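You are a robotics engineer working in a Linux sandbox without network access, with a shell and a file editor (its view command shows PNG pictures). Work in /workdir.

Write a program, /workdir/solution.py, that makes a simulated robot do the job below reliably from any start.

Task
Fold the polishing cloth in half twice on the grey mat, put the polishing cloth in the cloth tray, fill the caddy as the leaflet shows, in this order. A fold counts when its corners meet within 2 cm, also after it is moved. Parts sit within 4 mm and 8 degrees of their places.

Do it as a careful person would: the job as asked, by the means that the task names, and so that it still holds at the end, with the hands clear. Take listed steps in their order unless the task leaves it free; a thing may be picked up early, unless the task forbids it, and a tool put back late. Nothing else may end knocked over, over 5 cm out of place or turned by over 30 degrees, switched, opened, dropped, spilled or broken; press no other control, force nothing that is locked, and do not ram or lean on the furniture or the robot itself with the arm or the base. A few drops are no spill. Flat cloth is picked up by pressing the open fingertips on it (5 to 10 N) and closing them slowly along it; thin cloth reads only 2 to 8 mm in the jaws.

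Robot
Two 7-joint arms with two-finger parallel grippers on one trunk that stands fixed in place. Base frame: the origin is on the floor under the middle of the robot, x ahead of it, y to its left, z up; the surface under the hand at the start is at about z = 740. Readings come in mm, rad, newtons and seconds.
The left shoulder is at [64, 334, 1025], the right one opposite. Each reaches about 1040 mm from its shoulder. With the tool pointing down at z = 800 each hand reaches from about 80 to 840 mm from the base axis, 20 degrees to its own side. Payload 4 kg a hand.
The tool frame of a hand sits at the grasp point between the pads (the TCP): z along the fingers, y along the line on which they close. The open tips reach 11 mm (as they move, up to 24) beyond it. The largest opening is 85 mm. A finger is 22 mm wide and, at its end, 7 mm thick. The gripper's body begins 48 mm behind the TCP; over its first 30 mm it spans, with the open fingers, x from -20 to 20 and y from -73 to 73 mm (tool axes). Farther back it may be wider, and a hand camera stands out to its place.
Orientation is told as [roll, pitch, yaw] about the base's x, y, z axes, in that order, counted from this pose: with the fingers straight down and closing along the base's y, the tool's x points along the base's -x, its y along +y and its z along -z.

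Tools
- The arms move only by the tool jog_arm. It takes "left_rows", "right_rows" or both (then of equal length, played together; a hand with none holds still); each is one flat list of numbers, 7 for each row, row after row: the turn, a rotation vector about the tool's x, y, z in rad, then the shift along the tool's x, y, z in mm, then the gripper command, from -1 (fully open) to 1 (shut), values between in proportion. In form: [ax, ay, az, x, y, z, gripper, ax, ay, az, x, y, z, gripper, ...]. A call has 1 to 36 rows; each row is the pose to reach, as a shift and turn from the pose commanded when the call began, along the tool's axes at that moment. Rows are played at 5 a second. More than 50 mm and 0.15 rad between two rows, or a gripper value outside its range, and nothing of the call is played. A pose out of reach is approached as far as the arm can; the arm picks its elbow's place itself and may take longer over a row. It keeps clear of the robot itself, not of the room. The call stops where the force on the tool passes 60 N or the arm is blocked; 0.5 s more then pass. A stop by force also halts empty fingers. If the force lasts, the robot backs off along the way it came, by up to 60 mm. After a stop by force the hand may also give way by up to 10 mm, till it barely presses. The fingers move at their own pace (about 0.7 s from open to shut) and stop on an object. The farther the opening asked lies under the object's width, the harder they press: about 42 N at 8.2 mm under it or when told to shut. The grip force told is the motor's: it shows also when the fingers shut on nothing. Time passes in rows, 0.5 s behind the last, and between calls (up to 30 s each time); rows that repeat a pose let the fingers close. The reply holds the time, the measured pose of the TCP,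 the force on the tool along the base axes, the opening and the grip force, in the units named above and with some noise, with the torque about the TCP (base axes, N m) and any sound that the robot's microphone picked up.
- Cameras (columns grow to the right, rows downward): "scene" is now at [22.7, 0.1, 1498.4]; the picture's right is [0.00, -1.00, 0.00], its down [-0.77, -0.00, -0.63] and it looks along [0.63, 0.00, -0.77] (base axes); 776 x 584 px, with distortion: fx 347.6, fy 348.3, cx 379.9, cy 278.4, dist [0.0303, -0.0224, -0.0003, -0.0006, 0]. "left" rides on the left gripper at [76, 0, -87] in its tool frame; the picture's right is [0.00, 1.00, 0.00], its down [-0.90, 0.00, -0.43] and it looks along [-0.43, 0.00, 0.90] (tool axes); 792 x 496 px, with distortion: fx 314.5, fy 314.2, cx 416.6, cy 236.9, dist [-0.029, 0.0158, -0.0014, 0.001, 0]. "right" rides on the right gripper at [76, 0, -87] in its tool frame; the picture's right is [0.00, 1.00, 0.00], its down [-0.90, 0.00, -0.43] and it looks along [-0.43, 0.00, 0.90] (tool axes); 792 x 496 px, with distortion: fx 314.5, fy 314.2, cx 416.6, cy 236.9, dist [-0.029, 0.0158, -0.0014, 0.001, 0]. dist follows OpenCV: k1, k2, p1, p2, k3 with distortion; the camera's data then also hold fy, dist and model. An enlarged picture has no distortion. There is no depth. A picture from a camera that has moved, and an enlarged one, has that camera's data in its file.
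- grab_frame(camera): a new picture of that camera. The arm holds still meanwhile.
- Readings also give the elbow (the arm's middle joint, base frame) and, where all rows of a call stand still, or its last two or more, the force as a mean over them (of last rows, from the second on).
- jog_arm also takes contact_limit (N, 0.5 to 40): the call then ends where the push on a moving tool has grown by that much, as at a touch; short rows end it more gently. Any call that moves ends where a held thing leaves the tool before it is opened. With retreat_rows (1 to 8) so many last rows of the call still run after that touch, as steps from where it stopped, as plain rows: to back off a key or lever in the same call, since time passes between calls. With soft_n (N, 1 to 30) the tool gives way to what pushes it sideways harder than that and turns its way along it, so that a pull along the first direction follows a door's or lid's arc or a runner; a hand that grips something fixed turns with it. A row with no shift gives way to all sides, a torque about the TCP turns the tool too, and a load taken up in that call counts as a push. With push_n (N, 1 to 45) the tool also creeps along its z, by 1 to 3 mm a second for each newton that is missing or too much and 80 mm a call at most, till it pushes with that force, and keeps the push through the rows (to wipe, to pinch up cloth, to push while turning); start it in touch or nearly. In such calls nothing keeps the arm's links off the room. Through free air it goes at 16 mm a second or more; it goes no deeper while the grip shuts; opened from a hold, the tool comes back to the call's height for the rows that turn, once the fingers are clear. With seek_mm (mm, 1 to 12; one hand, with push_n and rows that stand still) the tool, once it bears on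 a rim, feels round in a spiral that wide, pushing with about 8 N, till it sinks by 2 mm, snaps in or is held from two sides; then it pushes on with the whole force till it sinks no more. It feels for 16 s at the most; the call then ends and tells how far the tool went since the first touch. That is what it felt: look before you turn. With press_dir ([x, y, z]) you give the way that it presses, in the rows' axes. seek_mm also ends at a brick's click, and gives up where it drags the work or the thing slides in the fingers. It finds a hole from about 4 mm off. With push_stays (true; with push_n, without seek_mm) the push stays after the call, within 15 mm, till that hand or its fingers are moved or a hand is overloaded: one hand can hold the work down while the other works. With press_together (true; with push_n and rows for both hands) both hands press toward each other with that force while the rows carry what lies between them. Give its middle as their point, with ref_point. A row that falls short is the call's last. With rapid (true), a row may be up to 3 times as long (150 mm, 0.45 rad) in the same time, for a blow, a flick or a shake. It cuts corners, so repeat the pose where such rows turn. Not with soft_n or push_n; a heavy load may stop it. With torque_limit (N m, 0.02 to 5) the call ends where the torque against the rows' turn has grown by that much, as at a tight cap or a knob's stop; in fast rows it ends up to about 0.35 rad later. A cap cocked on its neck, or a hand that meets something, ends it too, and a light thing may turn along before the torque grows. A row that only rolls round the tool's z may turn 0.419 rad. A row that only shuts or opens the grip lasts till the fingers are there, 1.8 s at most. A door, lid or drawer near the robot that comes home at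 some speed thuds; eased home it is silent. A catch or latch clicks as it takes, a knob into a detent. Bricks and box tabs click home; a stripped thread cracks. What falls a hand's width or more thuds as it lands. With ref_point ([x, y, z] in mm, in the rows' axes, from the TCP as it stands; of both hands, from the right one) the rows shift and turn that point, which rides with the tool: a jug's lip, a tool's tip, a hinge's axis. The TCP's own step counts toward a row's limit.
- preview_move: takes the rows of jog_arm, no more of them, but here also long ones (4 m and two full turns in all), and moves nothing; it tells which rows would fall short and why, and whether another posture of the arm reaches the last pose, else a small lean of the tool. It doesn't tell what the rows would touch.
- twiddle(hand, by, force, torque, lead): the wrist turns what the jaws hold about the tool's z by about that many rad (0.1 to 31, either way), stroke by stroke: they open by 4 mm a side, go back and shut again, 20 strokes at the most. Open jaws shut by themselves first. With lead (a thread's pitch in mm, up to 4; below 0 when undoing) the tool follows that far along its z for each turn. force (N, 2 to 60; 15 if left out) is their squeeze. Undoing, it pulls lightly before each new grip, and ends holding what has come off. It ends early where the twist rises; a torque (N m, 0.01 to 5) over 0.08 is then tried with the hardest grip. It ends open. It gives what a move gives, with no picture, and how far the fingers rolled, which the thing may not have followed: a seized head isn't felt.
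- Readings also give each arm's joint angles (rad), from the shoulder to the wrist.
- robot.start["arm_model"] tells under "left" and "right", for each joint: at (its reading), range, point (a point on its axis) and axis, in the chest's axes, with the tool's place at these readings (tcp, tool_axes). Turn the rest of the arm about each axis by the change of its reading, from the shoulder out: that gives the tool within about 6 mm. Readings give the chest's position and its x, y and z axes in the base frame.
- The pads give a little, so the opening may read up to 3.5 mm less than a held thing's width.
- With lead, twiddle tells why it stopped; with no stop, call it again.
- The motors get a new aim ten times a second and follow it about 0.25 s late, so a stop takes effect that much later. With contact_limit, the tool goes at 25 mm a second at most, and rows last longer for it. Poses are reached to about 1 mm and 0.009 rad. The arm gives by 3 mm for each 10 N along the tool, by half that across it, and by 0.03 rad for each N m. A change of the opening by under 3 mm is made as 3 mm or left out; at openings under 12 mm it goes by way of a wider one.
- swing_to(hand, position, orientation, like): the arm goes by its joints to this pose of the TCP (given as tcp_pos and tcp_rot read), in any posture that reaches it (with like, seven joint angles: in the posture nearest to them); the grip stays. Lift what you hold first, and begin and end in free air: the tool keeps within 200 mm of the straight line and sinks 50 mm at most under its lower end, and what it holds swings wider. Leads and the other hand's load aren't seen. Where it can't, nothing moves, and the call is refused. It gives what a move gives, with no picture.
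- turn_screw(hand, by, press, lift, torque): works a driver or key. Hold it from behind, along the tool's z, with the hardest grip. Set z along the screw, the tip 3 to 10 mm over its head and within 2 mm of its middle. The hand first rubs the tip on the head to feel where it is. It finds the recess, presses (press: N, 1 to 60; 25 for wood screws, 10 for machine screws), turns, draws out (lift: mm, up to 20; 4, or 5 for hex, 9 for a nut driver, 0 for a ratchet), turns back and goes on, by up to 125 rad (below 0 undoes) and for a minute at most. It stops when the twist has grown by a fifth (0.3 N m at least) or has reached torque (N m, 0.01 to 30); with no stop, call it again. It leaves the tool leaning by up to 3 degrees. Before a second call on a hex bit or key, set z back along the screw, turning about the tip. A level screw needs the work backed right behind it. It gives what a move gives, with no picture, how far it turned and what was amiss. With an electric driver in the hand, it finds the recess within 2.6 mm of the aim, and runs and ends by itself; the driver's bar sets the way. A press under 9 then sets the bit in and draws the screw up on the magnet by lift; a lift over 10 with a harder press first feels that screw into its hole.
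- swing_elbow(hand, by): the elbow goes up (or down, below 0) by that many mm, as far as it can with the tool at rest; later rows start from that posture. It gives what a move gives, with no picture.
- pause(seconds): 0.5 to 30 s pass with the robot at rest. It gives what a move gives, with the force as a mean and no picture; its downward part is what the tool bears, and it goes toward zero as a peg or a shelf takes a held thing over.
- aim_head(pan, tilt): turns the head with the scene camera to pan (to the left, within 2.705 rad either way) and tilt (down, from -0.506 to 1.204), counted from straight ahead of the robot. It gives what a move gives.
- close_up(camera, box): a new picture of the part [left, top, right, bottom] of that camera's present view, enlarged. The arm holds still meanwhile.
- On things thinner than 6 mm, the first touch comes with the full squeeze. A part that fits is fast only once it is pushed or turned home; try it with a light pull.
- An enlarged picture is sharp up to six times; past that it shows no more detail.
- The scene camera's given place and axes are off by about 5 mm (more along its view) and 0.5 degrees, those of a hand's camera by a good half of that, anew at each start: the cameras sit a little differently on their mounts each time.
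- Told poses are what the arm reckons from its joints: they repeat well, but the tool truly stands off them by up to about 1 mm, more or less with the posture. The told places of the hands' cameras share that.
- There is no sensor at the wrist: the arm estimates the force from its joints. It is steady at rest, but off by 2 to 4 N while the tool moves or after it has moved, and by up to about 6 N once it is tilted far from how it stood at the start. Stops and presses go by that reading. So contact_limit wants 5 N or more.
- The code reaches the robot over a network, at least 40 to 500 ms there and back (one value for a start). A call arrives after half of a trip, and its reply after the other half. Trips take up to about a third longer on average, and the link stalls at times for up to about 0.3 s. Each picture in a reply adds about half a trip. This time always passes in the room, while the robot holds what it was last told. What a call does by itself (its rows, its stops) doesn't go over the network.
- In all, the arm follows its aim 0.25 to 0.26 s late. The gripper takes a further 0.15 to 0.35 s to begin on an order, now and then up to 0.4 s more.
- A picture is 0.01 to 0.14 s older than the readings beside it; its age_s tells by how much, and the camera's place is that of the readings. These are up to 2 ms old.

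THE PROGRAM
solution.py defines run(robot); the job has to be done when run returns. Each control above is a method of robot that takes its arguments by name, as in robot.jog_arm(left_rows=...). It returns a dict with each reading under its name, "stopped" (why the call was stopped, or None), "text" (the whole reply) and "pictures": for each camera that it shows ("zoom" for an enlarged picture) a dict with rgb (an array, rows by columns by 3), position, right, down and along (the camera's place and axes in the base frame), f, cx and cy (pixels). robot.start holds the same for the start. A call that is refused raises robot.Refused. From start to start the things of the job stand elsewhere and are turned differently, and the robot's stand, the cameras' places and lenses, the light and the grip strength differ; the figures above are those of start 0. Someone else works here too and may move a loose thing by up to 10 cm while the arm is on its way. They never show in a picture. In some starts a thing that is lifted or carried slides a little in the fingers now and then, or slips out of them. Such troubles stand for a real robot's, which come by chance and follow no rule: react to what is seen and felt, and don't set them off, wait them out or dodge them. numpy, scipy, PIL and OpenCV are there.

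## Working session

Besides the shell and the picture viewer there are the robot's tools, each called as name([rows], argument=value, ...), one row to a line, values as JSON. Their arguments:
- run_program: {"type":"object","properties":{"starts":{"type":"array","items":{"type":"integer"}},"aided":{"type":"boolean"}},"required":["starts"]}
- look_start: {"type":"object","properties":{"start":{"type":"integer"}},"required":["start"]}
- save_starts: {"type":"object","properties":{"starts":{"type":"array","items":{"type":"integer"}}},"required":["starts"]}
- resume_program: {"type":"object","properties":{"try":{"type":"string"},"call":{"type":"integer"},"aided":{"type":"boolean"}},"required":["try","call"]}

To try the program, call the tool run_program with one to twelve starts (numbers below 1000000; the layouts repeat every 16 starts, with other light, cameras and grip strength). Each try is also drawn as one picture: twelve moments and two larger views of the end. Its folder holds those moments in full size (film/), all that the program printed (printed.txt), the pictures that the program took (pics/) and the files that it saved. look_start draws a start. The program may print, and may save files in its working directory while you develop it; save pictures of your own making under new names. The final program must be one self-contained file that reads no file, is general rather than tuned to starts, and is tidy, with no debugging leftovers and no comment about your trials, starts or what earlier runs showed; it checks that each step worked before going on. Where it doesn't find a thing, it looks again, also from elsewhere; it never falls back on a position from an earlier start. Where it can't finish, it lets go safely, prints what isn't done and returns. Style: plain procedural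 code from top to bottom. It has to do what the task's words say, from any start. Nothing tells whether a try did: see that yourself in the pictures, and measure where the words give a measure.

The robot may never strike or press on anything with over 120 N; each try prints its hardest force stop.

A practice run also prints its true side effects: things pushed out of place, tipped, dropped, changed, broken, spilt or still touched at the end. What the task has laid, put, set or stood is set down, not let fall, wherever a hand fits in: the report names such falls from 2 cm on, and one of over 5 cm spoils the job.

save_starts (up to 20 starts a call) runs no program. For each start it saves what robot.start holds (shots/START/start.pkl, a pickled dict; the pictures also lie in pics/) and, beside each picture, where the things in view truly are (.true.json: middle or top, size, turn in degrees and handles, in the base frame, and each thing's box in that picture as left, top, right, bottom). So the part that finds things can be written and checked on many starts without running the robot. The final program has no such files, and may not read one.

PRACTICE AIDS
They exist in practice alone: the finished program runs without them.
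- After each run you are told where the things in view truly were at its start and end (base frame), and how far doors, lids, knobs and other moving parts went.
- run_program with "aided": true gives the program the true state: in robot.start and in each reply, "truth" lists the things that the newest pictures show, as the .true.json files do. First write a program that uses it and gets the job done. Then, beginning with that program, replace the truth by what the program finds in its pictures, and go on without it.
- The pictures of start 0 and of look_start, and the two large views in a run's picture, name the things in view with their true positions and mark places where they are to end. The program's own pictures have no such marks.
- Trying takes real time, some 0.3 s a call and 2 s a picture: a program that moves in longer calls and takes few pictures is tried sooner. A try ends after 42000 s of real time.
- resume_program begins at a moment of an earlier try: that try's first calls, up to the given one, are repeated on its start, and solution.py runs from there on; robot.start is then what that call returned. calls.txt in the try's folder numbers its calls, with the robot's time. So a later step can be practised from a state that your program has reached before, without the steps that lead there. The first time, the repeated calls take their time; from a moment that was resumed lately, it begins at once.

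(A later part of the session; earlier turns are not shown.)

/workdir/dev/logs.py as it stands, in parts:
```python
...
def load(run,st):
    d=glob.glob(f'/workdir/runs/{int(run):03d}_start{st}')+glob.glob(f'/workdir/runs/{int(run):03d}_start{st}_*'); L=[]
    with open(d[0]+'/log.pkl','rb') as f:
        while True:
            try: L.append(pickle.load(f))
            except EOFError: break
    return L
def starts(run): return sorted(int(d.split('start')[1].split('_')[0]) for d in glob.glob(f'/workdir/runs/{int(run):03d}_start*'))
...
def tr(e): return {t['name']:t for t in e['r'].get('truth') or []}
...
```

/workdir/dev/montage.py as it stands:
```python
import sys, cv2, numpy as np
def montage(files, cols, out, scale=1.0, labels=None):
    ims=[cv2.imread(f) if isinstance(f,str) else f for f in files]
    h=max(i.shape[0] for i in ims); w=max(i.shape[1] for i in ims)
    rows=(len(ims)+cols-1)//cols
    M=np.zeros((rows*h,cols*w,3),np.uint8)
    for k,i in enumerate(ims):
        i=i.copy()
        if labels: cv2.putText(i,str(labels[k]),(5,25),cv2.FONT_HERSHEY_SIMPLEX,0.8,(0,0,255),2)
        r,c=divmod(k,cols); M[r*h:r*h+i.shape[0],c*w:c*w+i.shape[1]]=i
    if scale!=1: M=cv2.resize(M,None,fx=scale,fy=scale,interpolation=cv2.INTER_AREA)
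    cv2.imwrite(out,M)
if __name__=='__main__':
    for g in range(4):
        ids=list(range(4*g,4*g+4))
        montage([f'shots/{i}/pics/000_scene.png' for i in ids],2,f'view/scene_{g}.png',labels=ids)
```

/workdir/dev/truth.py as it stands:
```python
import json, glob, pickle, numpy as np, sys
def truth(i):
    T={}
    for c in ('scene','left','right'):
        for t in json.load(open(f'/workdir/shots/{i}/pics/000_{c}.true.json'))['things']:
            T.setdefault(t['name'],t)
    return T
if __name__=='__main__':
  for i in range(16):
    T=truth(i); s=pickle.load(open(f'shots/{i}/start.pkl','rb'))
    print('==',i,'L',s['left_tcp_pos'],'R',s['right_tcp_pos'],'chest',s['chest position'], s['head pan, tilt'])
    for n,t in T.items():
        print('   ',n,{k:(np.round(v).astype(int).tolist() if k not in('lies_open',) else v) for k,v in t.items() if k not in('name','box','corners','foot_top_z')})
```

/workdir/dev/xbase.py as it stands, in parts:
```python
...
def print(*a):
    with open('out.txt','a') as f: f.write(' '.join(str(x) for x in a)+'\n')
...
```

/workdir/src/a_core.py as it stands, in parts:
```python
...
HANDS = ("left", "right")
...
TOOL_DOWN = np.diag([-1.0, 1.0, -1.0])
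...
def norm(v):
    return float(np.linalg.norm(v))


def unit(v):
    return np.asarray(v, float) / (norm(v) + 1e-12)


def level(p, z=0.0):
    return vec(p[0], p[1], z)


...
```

```bash
cd /workdir; cat src/x_run.py src/z_dev.py dev/h2.py dev/fake.py dev/dl.py dev/ed.py dev/logs.py dev/cz.py dev/cz2.py dev/ctx.sh
```

```text
# ---------------------------------------------------------------- the job

def get_ready(robot):
    """Bring the arms into a known posture, find the things and tune the cameras to the arms."""
    start = robot.start
    state.update(robot=robot, now=start, gap=dict.fromkeys(HANDS, OPEN), held=None, parts={}, seated=set(), tried=[], pinching=set(), cameras={},
                 arms=start["arm_model"], fix=dict.fromkeys((*HANDS, "scene"), np.zeros(6)))
    state["aim"], state["caddy shift"] = {hand: pose(hand) for hand in HANDS}, np.zeros(3)
    for hand in HANDS:
        view, (p, R) = view_of(start["pictures"][hand]), pose(hand)
        state["cameras"][hand] = dict(view, place=R.T @ (view["place"] - p), axes=view["axes"] @ R)
    robot.aim_head(pan=0, tilt=0.9)
    state["cameras"]["scene"] = view_of(robot.grab_frame(camera="scene")["pictures"]["scene"])
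    move({"left": (vec(400, 300, 1020),), "right": (vec(430, -230, 1020),)})
    swing("left", vec(300, 420, 1000), upright(X))
    swing("right", vec(380, -260, 1000), upright(X))
    move({"right": (vec(215, -320, 1000),)}, hold=1)
    view = look("scene", vec(560, -60, TABLE), 480)
    tray = find_tray(view)
    need(tray is not None, "the tray is not to be seen")
    state["tray"] = tray[0]
    find_bounds(view, tray[0])
    note('bounds', state['front'], state['wall'], *state['leaflet']) #dbg
    survey()
    calibrate()


def calibrate():
    """Tune the hand cameras on the fingers, then the head's on where they see the tray and the caddy."""
    for _ in range(3):
        before = state["tray"], state["caddy"][0]
        R = pointed(upright(X), X, 0.5)
        travel("left", before[0] + vec(-105, 0, 220), R, OPEN)
        travel("right", vec(before[1][0] - 40, max(before[1][1], state["wall"] + 150), 950), R, OPEN)
        tuned = [calibrate_hand_camera(hand) for hand in HANDS]
        close = find_tray(look("left", before[0], 175)), find_caddy(look("right", before[1], 130))
        for hand in HANDS:
            park(hand)
        view = look("scene", (before[0] + before[1]) / 2, 380)
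        seen = find_tray(view), find_caddy(view)
        need(seen[0] and seen[1], "the tray or the caddy is not to be seen")
        state["tray"], state["caddy"] = seen[0][0], seen[1]
        if all(tuned) and all(close) and all(norm(a[0] - b) < 4 for a, b in zip(seen, before)):
            break
    else:
        raise Failed("the cameras can't be tuned")
    true, pixels = np.array([place for place, _ in close]), project(view, np.array([place for place, _ in seen]))
    doubt = vec(3, 3, 6, 0.005, 0.005, 0.005)
    state["fix"]["scene"] = doubt * least_squares(
        lambda q: np.append((project(corrected(view, q * doubt), true) - pixels) * 2, q), np.zeros(6)).x
    state["tray"], state["caddy"] = true[0], close[1]
    find_bounds(corrected(view, state["fix"]["scene"]), true[0])
    note('calib', true, state['fix']['scene'][:3], state['fix']['scene'][3:] * 1000, state['front'], state['wall']) #dbg


def succeeds(step, /, *arguments, **options):
    """Whether a step runs through without a mishap."""
    try:
        step(*arguments, **options)
    except (Failed, state["robot"].Refused) as trouble:
        note('FAILED', step.__name__, *arguments[:1] * (step is not move), trouble) #dbg
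        state["trouble"] = str(trouble)
        return False
    return True


def put_back():
    """Stand the held part on a free place of the mat."""
    name, foot, _ = state["held"]
    p, R = pose("right")
    move({"right": (p + 30 * Z,)}, step=15)
    set_down(name, free_spots(name, lambda place: True)[0] - R @ foot, R)


def free_hands():
    """After a mishap: set down what is held, open the jaws and lift the hands."""
    for hand in HANDS:
        state["aim"][hand] = pose(hand)
    if state["held"] and holds(state["held"][0]) and not succeeds(put_back) and state["held"]:
        move({"right": (level(pose("right")[0], TABLE),)}, step=10, contact_limit=6)
        state["aim"]["right"] = pose("right")
        let_go()
    state["held"] = None
    if state["pinching"]:
        places = {hand: tips(hand) - state["origin"] for hand in state["pinching"]}
        ways = {hand: tips_at(spot(max(ahead, min(up, 200)), left, min(up, 35)), state["aim"][hand][1])
                for hand, (ahead, left, up) in places.items()}
        succeeds(move, ways, step=20, contact_limit=10)
        release(*places)
    for hand in HANDS:
        p, R = state["aim"][hand]
        if p[2] < 860:
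            move({hand: [(p + 2 * Z, None, min(width(hand) + 15, OPEN)), (p + 2 * Z,), (p + 90 * Z,)]}, step=20)


def attempt(step, *arguments, tries=4):
    """Do a step, starting it afresh after a mishap."""
    for _ in range(tries):
        if succeeds(step, *arguments):
            return
        succeeds(free_hands)
    raise Failed(state["trouble"])


# ---- dev only
import os, re, sys, pickle, time, traceback
say = print
LOG = []
def note(*a):
    def f(x):
        if isinstance(x, np.ndarray): return str(np.round(x, 2 if x.size and abs(x).max() < 7 else 0).tolist()).replace('.0,', ',').replace('.0]', ']').replace(' ', '')
        if isinstance(x, (float, np.floating)): return f'{x:.2f}'
        return str(x)
    with open('out.txt', 'a') as o: o.write(' '.join(f(x) for x in a) + '\n')
def variant():
    m = re.search(r'start(\d+)', os.getcwd()); return int(m.group(1)) // 16 if m else None
TRUTH = {}
def true_corners(): return np.array(TRUTH['polishing cloth']['own_corners'])
class Spy:
    def __init__(s, robot):
        s.r = robot; s.start = robot.start; s.Refused = robot.Refused; s.n = 0; s.t0 = time.time(); s.clock = 0
        for t in robot.start.get('truth', []): TRUTH[t['name']] = t
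    def __getattr__(s, name):
        def call(**kw):
            who = '<'.join(f.name for f in traceback.extract_stack()[::-1][1:5] if f.name not in ('move', 'look', 'run', '<module>', '<listcomp>'))
            try: r = getattr(s.r, name)(**kw)
            except s.Refused as e: note('REFUSED', name, who, e); raise
            s.n += 1; s.clock = r.get('clock', s.clock)
            for t in r.get('truth') or []: TRUTH[t['name']] = t
            e = dict(n=s.n, name=name, who=who, kw=kw, r={k: v for k, v in r.items() if k != 'pictures'}, aim=dict(state.get('aim', {})))
            for k, p in (r.get('pictures') or {}).items():
                e['pic'] = dict(p, rgb=cv2.imencode('.jpg', np.ascontiguousarray(p['rgb']), [1, 97, cv2.IMWRITE_JPEG_SAMPLING_FACTOR, cv2.IMWRITE_JPEG_SAMPLING_FACTOR_444])[1]); e['fix'] = dict(state.get('fix', {}))
            with open('log.pkl', 'ab') as o: pickle.dump(e, o)
            t = f'#{s.n} [{s.clock:.0f} {time.time()-s.t0:.0f}] {name[:5]} {who}'
            if 'left_tcp_pos' in r:
                for h in HANDS:
                    if h + '_rows' in kw or kw.get('hand') == h:
                        t += f" |{h[0]} {r[h+'_tcp_pos']} F{np.round(r[h+'_wrist_force']).astype(int).tolist()} w{r[h+'_gripper_width']} e{np.round(r[h+'_elbow']).astype(int).tolist()} j{np.min(JOINT_LIMIT-np.abs(r[h+'_joint angles'])):.2f}"
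                ex = [l for l in r['text'].split('\n') if l and not l.startswith(('clock', 'left_', 'right_', 'chest', 'head', 'left joints', 'right joints', 'truth'))]
                t += ' ' + ' '.join(ex)[:260]
            else: t += ' ' + kw.get('camera', '')
            note(t.replace(', ', ','))
            return r
        return call
main_run = globals().get('run')
def run(robot):
    try: (globals().get('experiment') or main_run)(Spy(robot))
    except Exception:
        note(traceback.format_exc()); say(traceback.format_exc()[-600:])
def snap(tag, c, r):
    look('scene', c, r)
    if TRUTH: note('K', tag, true_corners() - state['origin'], TRUTH['polishing cloth']['top_z'] - 740)


def corner_shots(tag, near=True):
    k = true_corners()
    look('scene', level(k.mean(0), 745), 60 + np.ptp(k[:, 1]) / 2)
    for h in HANDS if near else ():
        c = k[np.argmax(k @ (SIDE[h] * Y - X))]
        if norm(level(pose(h)[0] - c)) < 330: look(h, c + 20 * X, 55)
    k = true_corners(); note('K', tag, k - state['origin'], TRUTH['polishing cloth']['top_z'] - 740, round(cdist(k, k).max()))
    return k
def pairs(k):
    out = {}
    for h in HANDS:
        a, b = np.argsort(-SIDE[h] * k[:, 1])[:2]
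        out[h] = (k[a], k[b]) if a in state['tops'] else (k[b], k[a])
    return out
def sweep_lift(offset=5, bite=39):
    outline = cloth_outline(spot(80, 0), 200)
    corners, along, back, _ = near_edge(outline)
    line = (corners["left"] + corners["right"]) / 2 - offset * along
    ahead = ((outline - line) @ back)[np.abs((outline - line) @ along) < 12]
    need(pinch({"left": (line + ahead.max() * back, -back, bite)}, layers=2), "the fingers missed a layer")
    carry({"left": [(tips("left") + 9 * Z, pointed(state["aim"]["left"][1], -0.45 * back * (state['origin'][0] < 420) - along, 0.8))]})
    need(pinch({"right": (line + ahead.min() * back, back, bite)}, layers=2), "the fingers missed a layer")
    lay_over((tips("left") - tips("right")) @ back, bite, bearing(back))
def s_fold(bite=38):
    outline = cloth_outline(spot(80, 0), 200)
    corners, along, back, _ = near_edge(outline)
    snapped = lambda c: outline[np.argmin(np.linalg.norm(outline - c, axis=1))]
    near, far = snapped(corners['left']), snapped(corner_toward(outline, X + Y)[0])
    need(pinch({'left': (far, unit(-along - back), bite)}, layers=2), 'missed a layer')
    Rf = state['aim']['left'][1]; R = {'left': pointed(Rf, -X - .5 * Y, 0.6)}
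    carry({'left': [(tips('left') + 9 * Z, R['left'])]})
    need(pinch({'right': (near, unit(back - along), bite)}, layers=2), 'missed a layer')
    R = {'right': pointed(state['aim']['right'][1], Y + .3 * X, .35), 'left': pointed(Rf, -.55 * X - Y, .62)}
    span = (tips('left') - tips('right')) @ back; inset = bite / 2 ** .5; y0 = (tips('left') - state['origin'])[1]
    def way(*stops): return {h: [(spot(inset + span * (h == 'left'), left, up), R[h]) for left, up in stops] for h in HANDS}
    carry(way((y0 - 50, 90), (10, 250), (60, 322), (140, 322)), step=30, hold=4)
    snap('hang2', spot(80, 140, 170), 220)
    carry(way((130, 290), (45, 215), (-90, 85), (-105, 68)), step=30)
    snap('laid2', spot(80, 20), 200)
    k = true_corners(); free = k[np.argsort(-k[:, 1])[:2]]; goal = level(free.mean(0), TABLE) - state['origin']
    carry({h: [(spot(inset + s * goal[0] + span * (h == 'left'), goal[1] - left, up), R[h])
               for left, up, s in ((230, 85, 0), (190, 105, .1), (140, 110, .3), (75, 80, .6), (inset + 6, 38, .9), (inset - 8, 15, 1))] for h in HANDS}, step=30, hold=1)
    release(*HANDS); step_aside(*HANDS)
def hang_in_tray(bite):
    find_tray_again()
    outline = cloth_outline(spot(80, 40), 150)
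    far, near = (corner_toward(outline, -Y + side * X)[0] for side in (1, -1))
    crease = outline[np.argmin(np.linalg.norm(outline - (far + near) / 2, axis=1))]
    need(pinch({"left": (crease, -np.cross(unit(far - near), Z), bite)}, layers=3), "the fingers missed the folded cloth")
    R, T, s = upright(X), state['tray'], tips('left')
    carry({'left': [(s + vec(0, 30, 100), R), (s + vec(0, 50, 185), R), (T + vec(0, 72, 185), R)]}, hold=3)
    snap('hang3', T + 80 * Z, 160)
    carry({'left': [(T + vec(0, 68, 128), R), (T + vec(0, bite - 85, 16), pointed(R, Y, .3))]}, step=25, hold=1)
    release('left'); move({"left": (spot(-20, 480, 200), upright(X))})
def first(v):
    make_room(); note('origin', state['origin'], state['front'])
    spread(deep=v % 2 == 0); corners = fold_once(4, 6, (0, .25)[v // 2 % 2])
    state['tops'] = list(np.argsort(-TOPS[0][:, 2] - TOPS[0][:, 0])[:2])
    state['near'] = corners
TOPS = [None]
_lay_out = lay_out
def lay_out():
    o = _lay_out(); TOPS[0] = true_corners(); return o
def mend(v):
    k = corner_shots('fold1'); P = pairs(k); corners = state['near']
    along = unit(corners['left'] - corners['right']); back = np.cross(along, Z); d = {h: unit(back - SIDE[h] * along) for h in HANDS}
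    note('E1', *[P[h][0] - P[h][1] for h in HANDS])
    if max(norm(a - b) for a, b in P.values()) > 45: raise Failed('bad fold 1')
    stroke({h: (level(P[h][0], TABLE) + 17 * d[h], -3 * d[h]) for h in HANDS}, 2); step_aside(*HANDS)
    k = corner_shots('patted'); P = pairs(k); note('E1', *[P[h][0] - P[h][1] for h in HANDS])
    S = {h: (level(P[h][0], TABLE) + 26 * d[h], level(P[h][1] - P[h][0]) * 1.1) for h in HANDS if norm(level(P[h][1] - P[h][0])) > 6}
    if S:
        stroke(S, 2); step_aside(*HANDS); k = corner_shots('stroked'); P = pairs(k); note('E1', *[P[h][0] - P[h][1] for h in HANDS])
def second(v):
    kind = 'RRSRWRWSRRWR'[v]
    if kind == 'R': fold_again(5, (20, 30)[v % 2], (4, 8)[v % 2])
    elif kind == 'W': sweep_lift()
    else: s_fold()
    k = corner_shots('fold2')
    need(cdist(k, k).max() < 70, 'bad fold 2')
def third(v):
    if 'RRSRWRWSRRWR'[v] == 'S': hang_in_tray((45, 58)[v % 2])
    else: put_in_tray(70, (45, 58)[v % 2])
    corner_shots('tray')
def experiment(robot):
    st = int(re.search(r'start(\d+)', os.getcwd()).group(1)); v = st // 16 - 20
    get_ready(robot)
    try:
        attempt(first, v, tries=2); attempt(mend, v, tries=1); attempt(second, v, tries=1); attempt(third, v, tries=1)
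    except Failed as e: say('gave up cloth', e)
exec(open('/workdir/dev/dl.py').read())
import pickle,traceback
np.set_printoptions(precision=2,suppress=True,linewidth=200)
S=pickle.load(open('/workdir/shots/5/start.pkl','rb'))
class Fake:
    class Refused(Exception): pass
    def __init__(s,F,E):
        s.t=0; s.seen=set(); s.calls=0; s.stats={}; s.g=dict.fromkeys(HANDS,85.); s.raised=0
        state.clear(); state.update(robot=s,arms=S['arm_model'],now={'chest position':S['chest position']},front=F,wall=E-675,parts={},seated=set(),tried=[],pinching=set(),held=None,tray=vec(F+215,E+115,740),origin=vec(max(F+55,370),E-190,740),gap=dict(s.g))
        state['tray turn']=0.
        P={'left':vec(300,420,1000),'right':vec(215,-320,1000)}; s.q={h:posture(h,P[h],upright(X))[0] for h in HANDS}; s.aim={h:(P[h],upright(X)) for h in HANDS}
        for h in HANDS: s.ik(h,*s.aim[h],8)
        state['now']=s.reply(); state['aim']=dict(s.aim)
    def ik(s,h,p,R,n=3):
        for _ in range(n):
            at,T,pts,ax=arm_at(h,s.q[h]); J=np.hstack([np.cross(ax,at-pts)/1000,ax]).T
            s.q[h]=s.q[h]+np.linalg.lstsq(J,np.append((p-at)/1000,turn_between(T,R)),rcond=.01)[0]
        return norm(arm_at(h,s.q[h])[0]-p)
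    def reply(s):
        r={'chest position':S['chest position'],'stopped':None,'text':''}
        for h in HANDS:
            p,R=s.aim[h]; r.update({h+'_tcp_pos':p,h+'_tcp_rot':Rotation.from_matrix(R@TOOL_DOWN).as_euler('xyz'),h+'_joint angles':s.q[h],h+'_gripper_width':max(s.g[h],4),h+'_wrist_force':np.zeros(3),h+'_elbow':arm_at(h,s.q[h])[2][3]})
        return r
    def swing_elbow(s,hand,by):
        s.raised+=1; s.q[hand]=posture(hand,*s.aim[hand])[0]; s.ik(hand,*s.aim[hand],6); return s.reply()
    def jog_arm(s,**kw):
        who='<'.join([f.name for f in traceback.extract_stack()[::-1] if f.name not in('jog_arm','move','carry','carry_abreast')][:2]).replace('<<module>','').replace('<<listcomp>','').replace('<<lambda>','')
        R_={h:np.reshape(kw[h+'_rows'],(-1,7)) for h in HANDS if h+'_rows' in kw}; A=dict(s.aim); n=len(next(iter(R_.values())))
        s.calls+=1
        if kw.get('contact_limit')==5: n=6
        for i in range(n):
            st=s.stats.setdefault(who,dict(wall=999,lim=9,j4=9,j6=9,err=0,sep=999,dq=0,t=0)); st['t']+=.2; s.t+=.2; B={}
            for h in HANDS:
                if h in R_:
                    r=R_[h][i]; s.aim[h]=(A[h][0]+A[h][1]@r[3:6],A[h][1]@Rotation.from_rotvec(r[:3]).as_matrix()); s.g[h]=(1-r[6])*OPEN/2; q0=s.q[h].copy()
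                    e=s.ik(h,*s.aim[h])
                    if e>1 or s.q[h][3]<0.12 or (JOINT_LIMIT-abs(s.q[h])).min()<0:
                        key=(who,h,s.calls)
                        if key not in s.seen: s.seen.add(key); print('   BAD',who,h,np.round(s.aim[h][0]-state['origin']),'z',s.aim[h][1][:,2],'x',s.aim[h][1][:,0],'q',s.q[h],'room',round(posture(h,*s.aim[h])[2],2),'e',round(e))
                        s.q[h]=posture(h,*s.aim[h])[0]; s.q[h][3]=max(s.q[h][3],.3)
                    st['err']=max(st['err'],e); st['dq']=max(st['dq'],abs(s.q[h]-q0).max())
                q=s.q[h]; pts=arm_at(h,q)[2]; st['lim']=min(st['lim'],(JOINT_LIMIT-abs(q)).min()); st['j4']=min(st['j4'],q[3]); st['j6']=min(st['j6'],q[5])
                o=hand_spheres(s.g[h]); o[:,:3]=s.aim[h][0]+o[:,:3]@s.aim[h][1].T
                B[h]=np.vstack([o,np.column_stack([np.linspace(pts[5],pts[3],6),np.full(6,48)])])
                if h=='right': st['wall']=min(st['wall'],(B[h][:,1]-B[h][:,3]).min()-state['wall'])
            st['sep']=min(st['sep'],distance(B['left'],B['right']))
        s.t+=.9; r=s.reply()
        if kw.get('contact_limit')==5: r['stopped']='x'
        return r
def poly(*c):
    c=[spot(*p) for p in c]; return np.vstack([np.linspace(a,b,int(norm(b-a)),endpoint=False) for a,b in zip(c,c[1:]+c[:1])])
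def note(*a): pass
def snap(*a): pass
def find_tray_again(): pass
Q=[]
def cloth_outline(c,r): return Q.pop(0) if len(Q)>1 else Q[0]
def report(all_):
    for w in dict.fromkeys(w for a in all_ for w in a[1]):
        ex=lambda k:(max if k in('err','dq','t') else min)((a[1][w][k],a[0]) for a in all_ if w in a[1])
        print(w.ljust(22),' '.join(f"{k}={ex(k)[0]:.2f}@{ex(k)[1]}" for k in ('wall','lim','j6','sep')))
if __name__=='__main__':
    exec(open('/workdir/dev/h2.py').read().split('def first')[0])
    true_corners=lambda:np.array([spot(0,150),spot(0,150),spot(0,-100),spot(0,-100)])
    all_=[]; look=corner_shots=lambda *a:0
    for F,E in ((253,135),(303,185),(353,185),(353,135),(353,85),(403,185),(403,135),(453,85)):
        f=Fake(F,E); sq=poly((0,157),(300,157),(300,-157),(0,-157)); strip=poly((0,157),(157,157),(157,-157),(0,-157))
        Q[:]=[poly((60,20),(200,40),(230,-90),(90,-110)),poly((80,-70),(30,200),(130,200)),poly((10,-100),(200,130),(200,-130)),poly((60,70),(200,130),(200,-130)),sq]
        spread(); t1=f.t; fold_once(); Q[:]=[strip]; t2=f.t; [g() for g in (fold_again,sweep_lift)+((s_fold,lambda:hang_in_tray(50),lambda:step_aside('left')) if E==185 and F<350 else ())]
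        Q[:]=[poly((0,130),(157,130),(157,-27),(0,-27))]; t3=f.t; put_in_tray(); all_.append((f'{F}/{E}',f.stats)); print(F,E,f.raised,round(t1),round(t2),round(t3),round(f.t))
    report(all_)
import sys,importlib; sys.path.insert(0,'/workdir'); sys.path.insert(0,'/workdir/dev')
import glob
exec(''.join(open(f).read() for f in sorted(glob.glob('/workdir/src/[a-y]_*.py'))),globals())
from logs import load,starts,pic,tr
from montage import montage
from truth import truth
def note(*a): print(*[np.round(x,2) if isinstance(x,(float,np.ndarray)) else x for x in a])
def V(e): return view_of(pic(e))
def bgr(v): return np.ascontiguousarray(v['rgb'][...,::-1])
def show(ims,cols=3,scale=1,lab=None): montage(ims,cols,'/workdir/view/a.png',scale,lab)
def VV(e):
    v=V(e); f=e.get('fix',{}).get(e['kw']['camera'])
    return develop(corrected(v,f) if f is not None else v)
def pics(run,st,rx):
    import re
    return [e for e in load(run,st) if 'pic' in e and re.search(rx,e['who']+' '+e['kw']['camera'])]
def over(v,name,foot,axis,im=None,col=(255,0,255)):
    im=bgr(v).copy() if im is None else im
    for sh,pr in PARTS[name]['shape']:
        cv2.polylines(im,[cv2.convexHull((project(v,foot+rings(pr)@axes_along(axis).T)*16).astype(np.int32))],True,col,1,cv2.LINE_AA,4)
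    return im
def world(st):
    T=truth(st%16); m=vec(*T['grey mat']['top']); state.update(front=m[0]-345,wall=m[1]-458,seated=set(),tried=[],parts={})
    state['leaflet']=vec(m[0]+120,m[1]+35,740),vec(m[0]+120,m[1]-365,740); state['cameras']={'scene':{'place':vec(23,0,1498)}}
    return T
def ed(f,*pairs):
    p='/workdir/src/'+f; s=open(p).read()
    for a,b in zip(pairs[::2],pairs[1::2]):
        if isinstance(a,tuple):
            i=s.index(a[0]); j=s.index(a[1],i) if a[1] else len(s); s=s[:i]+b+s[j:]
        else:
            assert a in s, (f,a); s=s.replace(a,b)
    open(p,'w').write(s)
import glob,pickle,numpy as np,cv2,sys
sys.path.insert(0,'/workdir/dev')
from cam import project; from montage import montage
def load(run,st):
    d=glob.glob(f'/workdir/runs/{int(run):03d}_start{st}')+glob.glob(f'/workdir/runs/{int(run):03d}_start{st}_*'); L=[]
    with open(d[0]+'/log.pkl','rb') as f:
        while True:
            try: L.append(pickle.load(f))
            except EOFError: break
    return L
def starts(run): return sorted(int(d.split('start')[1].split('_')[0]) for d in glob.glob(f'/workdir/runs/{int(run):03d}_start*'))
def pic(e): return dict(e['pic'],rgb=cv2.imdecode(e['pic']['rgb'],1))
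def tr(e): return {t['name']:t for t in e['r'].get('truth') or []}
def draw(e,mark=True):
    p=pic(e); im=p['rgb'][...,::-1].copy(); T=tr(e)
    if mark and 'polishing cloth' in T:
        for k,u in enumerate(np.clip(project(p,T['polishing cloth']['own_corners']),-999,9999).astype(int)):
            cv2.circle(im,tuple(u.tolist()),4,(255,0,0),-1); cv2.putText(im,str(k),tuple(u.tolist()),0,.8,(0,0,255),2)
    return im
if __name__=='__main__':
    # logs.py RUN starts|all scale cols SEL   SEL: python list of picture indices, '#n,n' call numbers, or a regex on the caller
    import re
    run=sys.argv[1]; sts=starts(run) if sys.argv[2]=='all' else sys.argv[2].split(','); sel=sys.argv[5]; ims=[];lab=[]
    for st in sts:
        P=[e for e in load(run,st) if 'pic' in e]
        if sel[0]=='[': E=[P[i] if -len(P)<=i<len(P) else None for i in eval(sel)]
        elif sel[0]=='#': E=[e for e in P if e['n'] in eval(sel[1:]+',')]
        else: E=[e for e in P if re.search(sel,e['who']+' '+e['kw'].get('camera',''))]
        for e in E:
            ims.append(draw(e) if e else np.zeros((9,9,3),np.uint8)); lab.append(f"{st} #{e['n']} {e['who'][:28]}" if e else '')
    montage(ims,int(sys.argv[4]),'/workdir/view/a.png',float(sys.argv[3]),lab); print(len(ims))
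exec(open('/workdir/dev/dl.py').read())
# cz.py RUN start:calls ... -> top-down rectified crops of the cloth
def top(e,half=(190,200),res=1.0,mark=True,c=None):
    v=VV(e); k=np.array(tr(e)['polishing cloth']['own_corners']) if tr(e).get('polishing cloth') else None
    c=k.mean(0) if c is None else c
    cells=grid(c[0]+np.arange(half[0],-half[0],-res),c[1]+np.arange(half[1],-half[1],-res),742.)
    im=np.ascontiguousarray(sample(v,bgr(v),cells))
    if mark and k is not None:
        for i,p in enumerate(k):
            q=unproject(v,project(v,p),742.); u=(int((c[1]+half[1]-q[1])/res),int((c[0]+half[0]-q[0])/res))
            cv2.circle(im,u,2,(255,0,0),-1); cv2.putText(im,f'{i}:{p[2]-740:.0f}',(u[0]-14,u[1]+16),0,.42,(0,0,255),1)
    return im
if __name__=='__main__':
    ims=[];lab=[]
    for a in sys.argv[4:]:
        st,rx=a.split(':')
        for e in (pics(sys.argv[1],st,rx) if not rx[0].isdigit() else [e for e in load(sys.argv[1],st) if e['n'] in eval(rx+',')]):
            ims.append(top(e,res=float(sys.argv[2]))); lab.append(f"{st} #{e['n']}")
    show(ims,int(sys.argv[3]),1,lab); print(len(ims))
src=open('/workdir/dev/cz.py').read().split("if __name__")[0]; exec(src)
ims=[];lab=[]
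for a in sys.argv[2:]:
    st,n,i=a.split(':'); e=[e for e in load(sys.argv[1],st) if e['n']==int(n)][0]; v=V(e); k=np.array(tr(e)['polishing cloth']['own_corners'])
    p=k[int(i)]+unit(level(k.mean(0)-k[int(i)]))*18; u=project(v,p); s=48*v['f']/norm(p-v['place']); z=150/s
    im=cv2.warpAffine(bgr(v),np.array([[z,0,150-z*u[0]],[0,z,150-z*u[1]]]),(300,300),flags=cv2.INTER_CUBIC)
    g=im.astype(np.float32); g=np.clip(g+2*(g-cv2.GaussianBlur(g,(0,0),15)),0,255).astype(np.uint8)
    cv2.circle(g,tuple(((project(v,k[int(i)])-u)*z+150).astype(int).tolist()),2,(255,0,0),-1); ims.append(g); lab.append(a)
show(ims,5,1,lab)
#!/bin/bash
# ctx.sh RUN START REGEX BEFORE [max]
grep -E -m${5:-1} -B$4 "$3" /workdir/runs/$(printf %03d $1)_start$2/out.txt | grep -vE '^(truth|go|part|seated|caddy|tray)' | sed -E 's/<whole_cloth[^ ]*//; s/<attempt[^ ]*//; s/\.[0-9]([],])/\1/g; s/ \[([0-9]+) [0-9]+\]/ t\1/' | cut -c1-${6:-250}
```

```bash
cd /workdir; ls runs
```

```text
002_start0
003_start0
004_start4
004_start5
005_start21
005_start37
005_start5
005_start53
005_start69
005_start85
006_start101
006_start117
006_start133
006_start149
006_start165
006_start181
006_start21
006_start37
006_start5
006_start53
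006_start69
006_start85
007_start101
007_start117
007_start133
007_start149
007_start165
007_start181
007_start21
007_start37
007_start5
007_start53
007_start69
007_start85
008_start21
008_start37
008_start5
008_start53
008_start69
008_start85
009_start5
010_start5
011_start5
012_start7
013_start0
013_start11
013_start13
013_start4
013_start7
013_start8
014_start0
014_start11
014_start12
014_start4
014_start7
014_start8
015_start104
015_start113
015_start137
015_start146
015_start167
015_start189
015_start20
015_start46
015_start5
015_start59
015_start76
015_start80
016_start320
016_start340
016_start353
016_start376
016_start387
016_start413
016_start426
016_start441
016_start459
016_start478
016_start486
016_start498
```

View /workdir/start0/pics/000_scene.png

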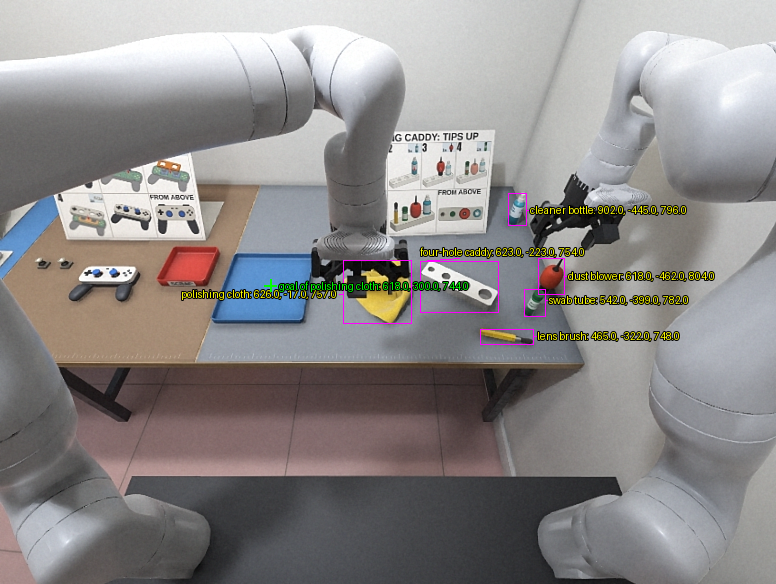

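```bash
cd /workdir; grep -nE "^(W|F|edge|FAILED|K|E1|taut|origin|tip|heap)" runs/016_start413/out.txt | cut -c1-200 | head -70
```

```text
85:origin [404,-107,740] 349.44
89:heap [138,5,0] [-0.44,-0.9,0] 45
92:F 9.80
94:W 1 7.60
99:tip right [148,123,0] [-0.1,0.99,0] 78
102:F 11.90
104:W 1 7.60
107:taut 125.26 138.45 [0.2, -0.9, -0.3] [-1.9, -1.1, -1.0]
112:edge [84,39,0] [82,23,0] [63,64,149]
116:tip left [127,31,0] [0.97,-0.23,0] 32
119:F 7.80
121:W 1 3.20
124:taut 138.78 188.24 [-0.4, -2.4, 0.7] [0.2, 1.8, -1.0]
129:edge [17,95,0] [101,-125,0] [5,20,40]
133:tip right [20,81,0] [0.94,-0.34,0] 32
136:F 9.50
138:W 1 1.60
141:taut 198.51 224.70 [0.6, -4.3, -0.7] [1.0, 2.2, 1.1]
146:edge [39,88,0] [-13,-54,0] [15,1,82]
150:tip left [-14,-56,0] [0.92,0.38,0] 32
153:F 7.60
155:W 1 2.00
158:taut 239.70 269.83 [1.4, -3.6, -0.1] [0.1, 2.1, 0.5]
163:edge [-4,173,0] [6,-144,0] [5,9,1]
170:edge [-4,173,0] [7,-144,0] [5,9,1]
173:F 8.50 6.70
175:W 1 0.00 2.40
181:edge [-1,171,0] [-5,-124,0] [0,22,10]
184:F 7.10 8.70
186:W 1 0.00 2.80
192:edge [-1,172,0] [-26,-68,0] [2,19,37]
195:F 8.00 6.00
197:W 1 0.00 2.00
203:edge [1,168,0] [-4,-115,0] [2,25,16]
206:F 6.30 7.20
208:W 1 0.00 2.80
211:FAILED first 5 the cloth's corners won't lie flat
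236:FAILED first 5 the tray is not to be seen
```

```bash
cd /workdir; cat > dev/q8.py <<'EOF'
exec(open('/workdir/dev/dl.py').read())
np.set_printoptions(precision=1,suppress=True,linewidth=200)
rows=[]
for run in (13,14,15,16):
  for st in starts(run):
    try: L=load(run,st)
    except Exception as e: continue
    k=None
    for i,e in enumerate(L):
        T=tr(e)
        if 'polishing cloth' in T: k=np.array(T['polishing cloth']['own_corners']); op=T['polishing cloth'].get('lies_open')
        if e['name']=='jog_arm' and e['who'].startswith('pinch') and 'contact_limit' in e['kw'] and i+1<len(L) and k is not None:
            n=L[i+1]
            if n['name']!='jog_arm': continue
            for h in HANDS:
                if h+'_rows' not in e['kw']: continue
                r=e['r']; p=np.array(r[h+'_tcp_pos']); R=Rotation.from_euler('xyz',r[h+'_tcp_rot']).as_matrix()@TOOL_DOWN
                p2=np.array(n['r'][h+'_tcp_pos']); d=np.linalg.norm((k-p)[:,:2],axis=1); j=d.argmin()
                if d[j]<35 and 'fold_once' in e['who']:
                    inw=unit(level(p2-p)); g=r[h+'_gripper_width']
                    rows.append((j,h,run,st,e['n'],round(n['r'][h+'_gripper_width'],1),'F',r[h+'_wrist_force'][2],n['r'][h+'_wrist_force'][2],'gap',g,'bite',round((p2-k[j])@inw),'side',round((p2-k[j])@np.cross(Z,inw)),'kz',round(k[j][2]-740,1),'z',p[2],p2[2],'tilt',round(R[:,2]@inw,3)))
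for r in sorted(rows): print(*r)
EOF
python3 dev/q8.py
```

```text
0 left 15 59 76 1.6 F 6.0 8.0 gap 44.8 bite 30 side 0 kz 10.0 z 762.5 765.1 tilt 0.005
0 left 15 80 245 2.3 F 6.3 6.2 gap 44.7 bite 32 side 10 kz 1.0 z 762.7 765.2 tilt 0.005
0 left 15 80 269 2.3 F 4.9 6.5 gap 44.4 bite 34 side 2 kz 1.0 z 762.8 765.4 tilt 0.003
0 left 16 426 89 0.0 F 8.2 9.5 gap 45.5 bite -4 side -22 kz 3.0 z 765.4 768.4 tilt 0.012
0 left 16 426 108 2.1 F 4.9 8.0 gap 44.8 bite 31 side -3 kz 1.0 z 762.8 765.3 tilt 0.007
0 left 16 441 104 2.7 F 5.0 6.1 gap 44.7 bite 20 side 0 kz 1.0 z 763.9 766.6 tilt 0.009
0 left 16 486 87 0.0 F 8.9 10.0 gap 44.3 bite 27 side -2 kz 1.0 z 763.0 765.4 tilt 0.0
0 left 16 486 94 0.0 F 8.7 9.5 gap 44.3 bite 26 side -3 kz 1.0 z 762.8 765.3 tilt 0.001
0 left 16 486 101 0.0 F 8.5 9.6 gap 44.3 bite 26 side -3 kz 1.0 z 762.9 765.2 tilt 0.0
0 right 15 20 70 2.5 F 3.3 7.0 gap 44.8 bite 21 side -10 kz 1.0 z 762.4 764.8 tilt 0.005
0 right 15 46 151 1.5 F 8.9 8.2 gap 44.8 bite 31 side -3 kz 1.0 z 762.8 765.6 tilt 0.013
0 right 15 46 175 1.5 F 7.8 8.5 gap 44.5 bite 35 side -3 kz 1.0 z 762.9 765.1 tilt 0.007
0 right 15 80 109 2.0 F 7.1 9.9 gap 44.4 bite 26 side -5 kz 1.0 z 762.9 765.2 tilt 0.003
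0 right 15 104 81 1.6 F 7.0 12.4 gap 44.8 bite 31 side -1 kz 1.0 z 762.6 765.3 tilt 0.011
0 right 15 104 112 1.6 F 7.3 10.5 gap 44.8 bite 31 side 1 kz 1.0 z 762.7 765.3 tilt 0.007
0 right 15 113 67 1.6 F 8.4 10.0 gap 44.8 bite 31 side -2 kz 2.0 z 762.7 765.4 tilt 0.005
0 right 15 113 91 1.6 F 8.9 10.0 gap 44.8 bite 30 side -2 kz 1.0 z 762.8 765.4 tilt 0.004
0 right 15 137 88 1.6 F 5.7 8.2 gap 44.8 bite 29 side -2 kz 3.0 z 762.7 765.5 tilt 0.003
0 right 15 167 127 0.0 F 7.0 8.9 gap 44.1 bite 30 side -1 kz 1.0 z 763.0 765.4 tilt 0.007
0 right 15 167 134 1.9 F 6.5 7.7 gap 44.1 bite 30 side -4 kz 5.0 z 762.6 765.1 tilt 0.009
0 right 15 167 158 1.9 F 4.8 7.7 gap 44.5 bite 31 side -2 kz 8.0 z 762.8 765.1 tilt 0.007
0 right 15 189 67 1.4 F 4.9 9.8 gap 44.3 bite 31 side -2 kz 3.0 z 762.9 765.5 tilt 0.004
1 left 15 46 151 2.8 F 5.9 7.4 gap 44.0 bite 28 side 10 kz 1.0 z 762.6 765.4 tilt 0.009
1 left 15 46 175 2.5 F 5.6 8.2 gap 44.0 bite 33 side -6 kz 1.0 z 763.0 765.4 tilt 0.007
1 left 15 59 64 2.4 F 7.2 8.1 gap 44.8 bite 35 side 3 kz 15.0 z 762.8 765.4 tilt 0.002
1 left 15 167 127 2.3 F 8.6 8.3 gap 44.5 bite 32 side 2 kz 7.0 z 762.4 765.4 tilt 0.009
1 left 15 167 134 1.9 F 6.7 9.7 gap 44.8 bite 30 side 22 kz 1.0 z 762.8 765.2 tilt 0.003
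1 left 15 167 158 2.3 F 7.7 11.5 gap 44.5 bite 29 side 1 kz 3.0 z 762.5 765.4 tilt 0.007
1 left 16 353 111 2.8 F 5.0 7.4 gap 44.0 bite 34 side -5 kz 14.0 z 762.8 765.2 tilt 0.009
1 left 16 441 116 2.3 F 7.2 7.4 gap 44.7 bite 32 side 3 kz 1.0 z 762.7 765.4 tilt 0.007
1 left 16 486 75 6.1 F 7.2 9.4 gap 44.3 bite 19 side 13 kz 7.0 z 763.3 765.9 tilt 0.003
1 right 15 80 97 2.0 F 8.0 10.2 gap 44.4 bite 28 side -4 kz 1.0 z 762.3 765.1 tilt 0.007
1 right 15 80 245 2.3 F 5.9 7.7 gap 44.4 bite 29 side -14 kz 6.0 z 762.4 765.2 tilt 0.005
1 right 15 80 269 2.3 F 7.2 8.0 gap 44.4 bite 28 side -8 kz 10.0 z 762.3 765.2 tilt 0.007
1 right 15 104 93 2.3 F 5.9 9.2 gap 44.8 bite 9 side -14 kz 4.0 z 762.3 765.2 tilt 0.011
1 right 15 104 100 2.0 F 5.8 8.3 gap 44.8 bite 9 side 31 kz 1.0 z 762.6 765.3 tilt 0.009
1 right 15 113 79 2.4 F 8.7 8.2 gap 44.8 bite 31 side -6 kz 2.0 z 762.6 765.4 tilt 0.009
1 right 15 113 103 2.4 F 8.1 8.5 gap 44.0 bite 29 side -9 kz 1.0 z 762.6 765.4 tilt 0.003
1 right 16 426 108 2.4 F 6.1 7.6 gap 44.8 bite 29 side -3 kz 10.0 z 762.8 765.3 tilt 0.003
2 left 15 46 139 1.5 F 6.3 6.9 gap 44.8 bite 34 side -1 kz 8.0 z 763.1 765.5 tilt 0.009
2 left 15 46 163 1.5 F 6.2 8.2 gap 44.0 bite 32 side -4 kz 2.0 z 762.9 765.5 tilt 0.012
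2 left 15 80 97 2.0 F 6.2 7.5 gap 45.2 bite 34 side -5 kz 13.0 z 762.6 765.3 tilt 0.009
2 left 15 104 93 0.7 F 5.5 7.4 gap 44.5 bite 31 side -1 kz 2.0 z 763.1 765.7 tilt 0.007
2 left 15 104 100 1.6 F 4.8 6.1 gap 44.5 bite 32 side -1 kz 1.0 z 763.1 765.4 tilt 0.007
2 left 15 113 79 2.0 F 9.5 11.4 gap 44.8 bite 39 side -8 kz 1.0 z 762.9 765.6 tilt 0.007
2 left 15 113 103 1.6 F 6.3 9.6 gap 44.8 bite 31 side 4 kz 1.0 z 763.2 765.9 tilt 0.011
2 left 15 167 146 1.9 F 8.7 10.9 gap 44.5 bite 33 side 4 kz 1.0 z 762.9 765.4 tilt 0.004
2 left 16 413 89 0.0 F 8.5 9.2 gap 44.4 bite 30 side -2 kz 1.0 z 763.3 765.7 tilt 0.002
2 left 16 413 96 0.0 F 7.1 8.8 gap 44.0 bite 30 side -3 kz 1.0 z 763.4 765.6 tilt 0.002
2 left 16 413 103 0.0 F 8.0 9.0 gap 44.0 bite 31 side -1 kz 1.0 z 763.6 765.8 tilt 0.003
2 left 16 413 110 0.0 F 6.3 8.9 gap 44.0 bite 31 side 0 kz 1.0 z 763.3 765.6 tilt 0.003
2 right 15 59 64 2.4 F 5.4 7.1 gap 44.8 bite 30 side -2 kz 1.0 z 762.9 765.3 tilt 0.005
2 right 15 80 233 2.0 F 6.3 8.9 gap 44.4 bite 28 side -1 kz 15.0 z 762.6 765.2 tilt -0.0
2 right 15 80 257 2.0 F 8.5 7.1 gap 45.2 bite 32 side -2 kz 12.0 z 762.4 765.2 tilt 0.005
2 right 16 353 111 2.0 F 6.8 8.7 gap 44.5 bite 33 side 0 kz 4.0 z 762.8 765.3 tilt 0.007
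2 right 16 426 89 12.2 F 5.0 8.2 gap 44.4 bite 32 side -27 kz 26.0 z 763.0 765.7 tilt 0.005
2 right 16 426 96 11.2 F 8.0 11.1 gap 44.8 bite 32 side -8 kz 15.0 z 764.2 767.0 tilt 0.01
2 right 16 441 116 2.1 F 5.5 8.9 gap 44.7 bite 30 side -2 kz 1.0 z 762.4 765.1 tilt 0.007
2 right 16 486 75 1.4 F 3.5 6.4 gap 43.9 bite 33 side -2 kz 1.0 z 763.4 765.6 tilt 0.002
3 left 15 20 70 1.7 F 5.3 4.9 gap 44.5 bite 29 side -2 kz 1.0 z 762.8 765.5 tilt 0.005
3 left 15 80 109 2.3 F 6.3 4.7 gap 44.4 bite 30 side -1 kz 1.0 z 762.8 765.3 tilt 0.007
3 left 15 80 233 2.3 F 6.2 6.8 gap 44.4 bite 30 side -2 kz 14.0 z 762.7 765.3 tilt 0.001
3 left 15 80 257 2.9 F 4.2 5.8 gap 44.7 bite 34 side 15 kz 13.0 z 762.7 765.1 tilt 0.004
3 left 15 104 81 2.0 F 6.5 5.9 gap 44.8 bite 32 side -5 kz 2.0 z 762.9 765.5 tilt 0.007
3 left 15 104 112 2.0 F 4.2 8.5 gap 44.8 bite 30 side 0 kz 1.0 z 762.8 765.3 tilt 0.007
3 left 15 113 67 2.4 F 6.1 7.5 gap 44.8 bite 25 side -1 kz 19.0 z 763.0 765.7 tilt 0.007
3 left 15 113 91 2.4 F 6.9 8.1 gap 44.4 bite 27 side -4 kz 20.0 z 762.9 765.8 tilt 0.007
3 left 15 137 88 2.3 F 8.3 11.1 gap 43.9 bite 29 side 8 kz 1.0 z 762.6 765.3 tilt 0.009
3 left 15 189 67 2.5 F 5.1 8.3 gap 44.6 bite 31 side -4 kz 1.0 z 762.8 765.9 tilt 0.011
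3 right 15 46 139 2.5 F 6.6 9.8 gap 44.5 bite 32 side -6 kz 20.0 z 762.6 765.3 tilt 0.009
3 right 15 46 163 2.8 F 8.6 7.8 gap 44.8 bite 29 side -12 kz 22.0 z 762.5 765.1 tilt 0.009
3 right 15 59 76 2.8 F 4.8 7.9 gap 44.8 bite 31 side -7 kz 2.0 z 762.6 765.1 tilt 0.007
3 right 15 167 146 1.9 F 5.1 7.3 gap 44.5 bite 35 side -10 kz 5.0 z 762.8 765.2 tilt 0.005
3 right 16 413 96 2.8 F 8.7 6.7 gap 44.4 bite 31 side -12 kz 20.0 z 762.8 765.2 tilt 0.009
3 right 16 413 110 2.8 F 7.2 6.1 gap 44.4 bite 31 side -10 kz 12.0 z 763.1 765.4 tilt 0.004
3 right 16 441 104 2.3 F 6.0 5.5 gap 44.3 bite 37 side -2 kz 1.0 z 762.2 764.8 tilt 0.002
3 right 16 486 87 2.5 F 4.8 9.7 gap 44.6 bite 30 side -4 kz 1.0 z 763.0 765.6 tilt 0.007
3 right 16 486 94 2.5 F 6.2 6.0 gap 44.3 bite 30 side -2 kz 1.0 z 763.1 765.4 tilt 0.007
3 right 16 486 101 2.5 F 8.4 5.7 gap 44.3 bite 30 side 5 kz 3.0 z 763.2 765.5 tilt 0.003
```

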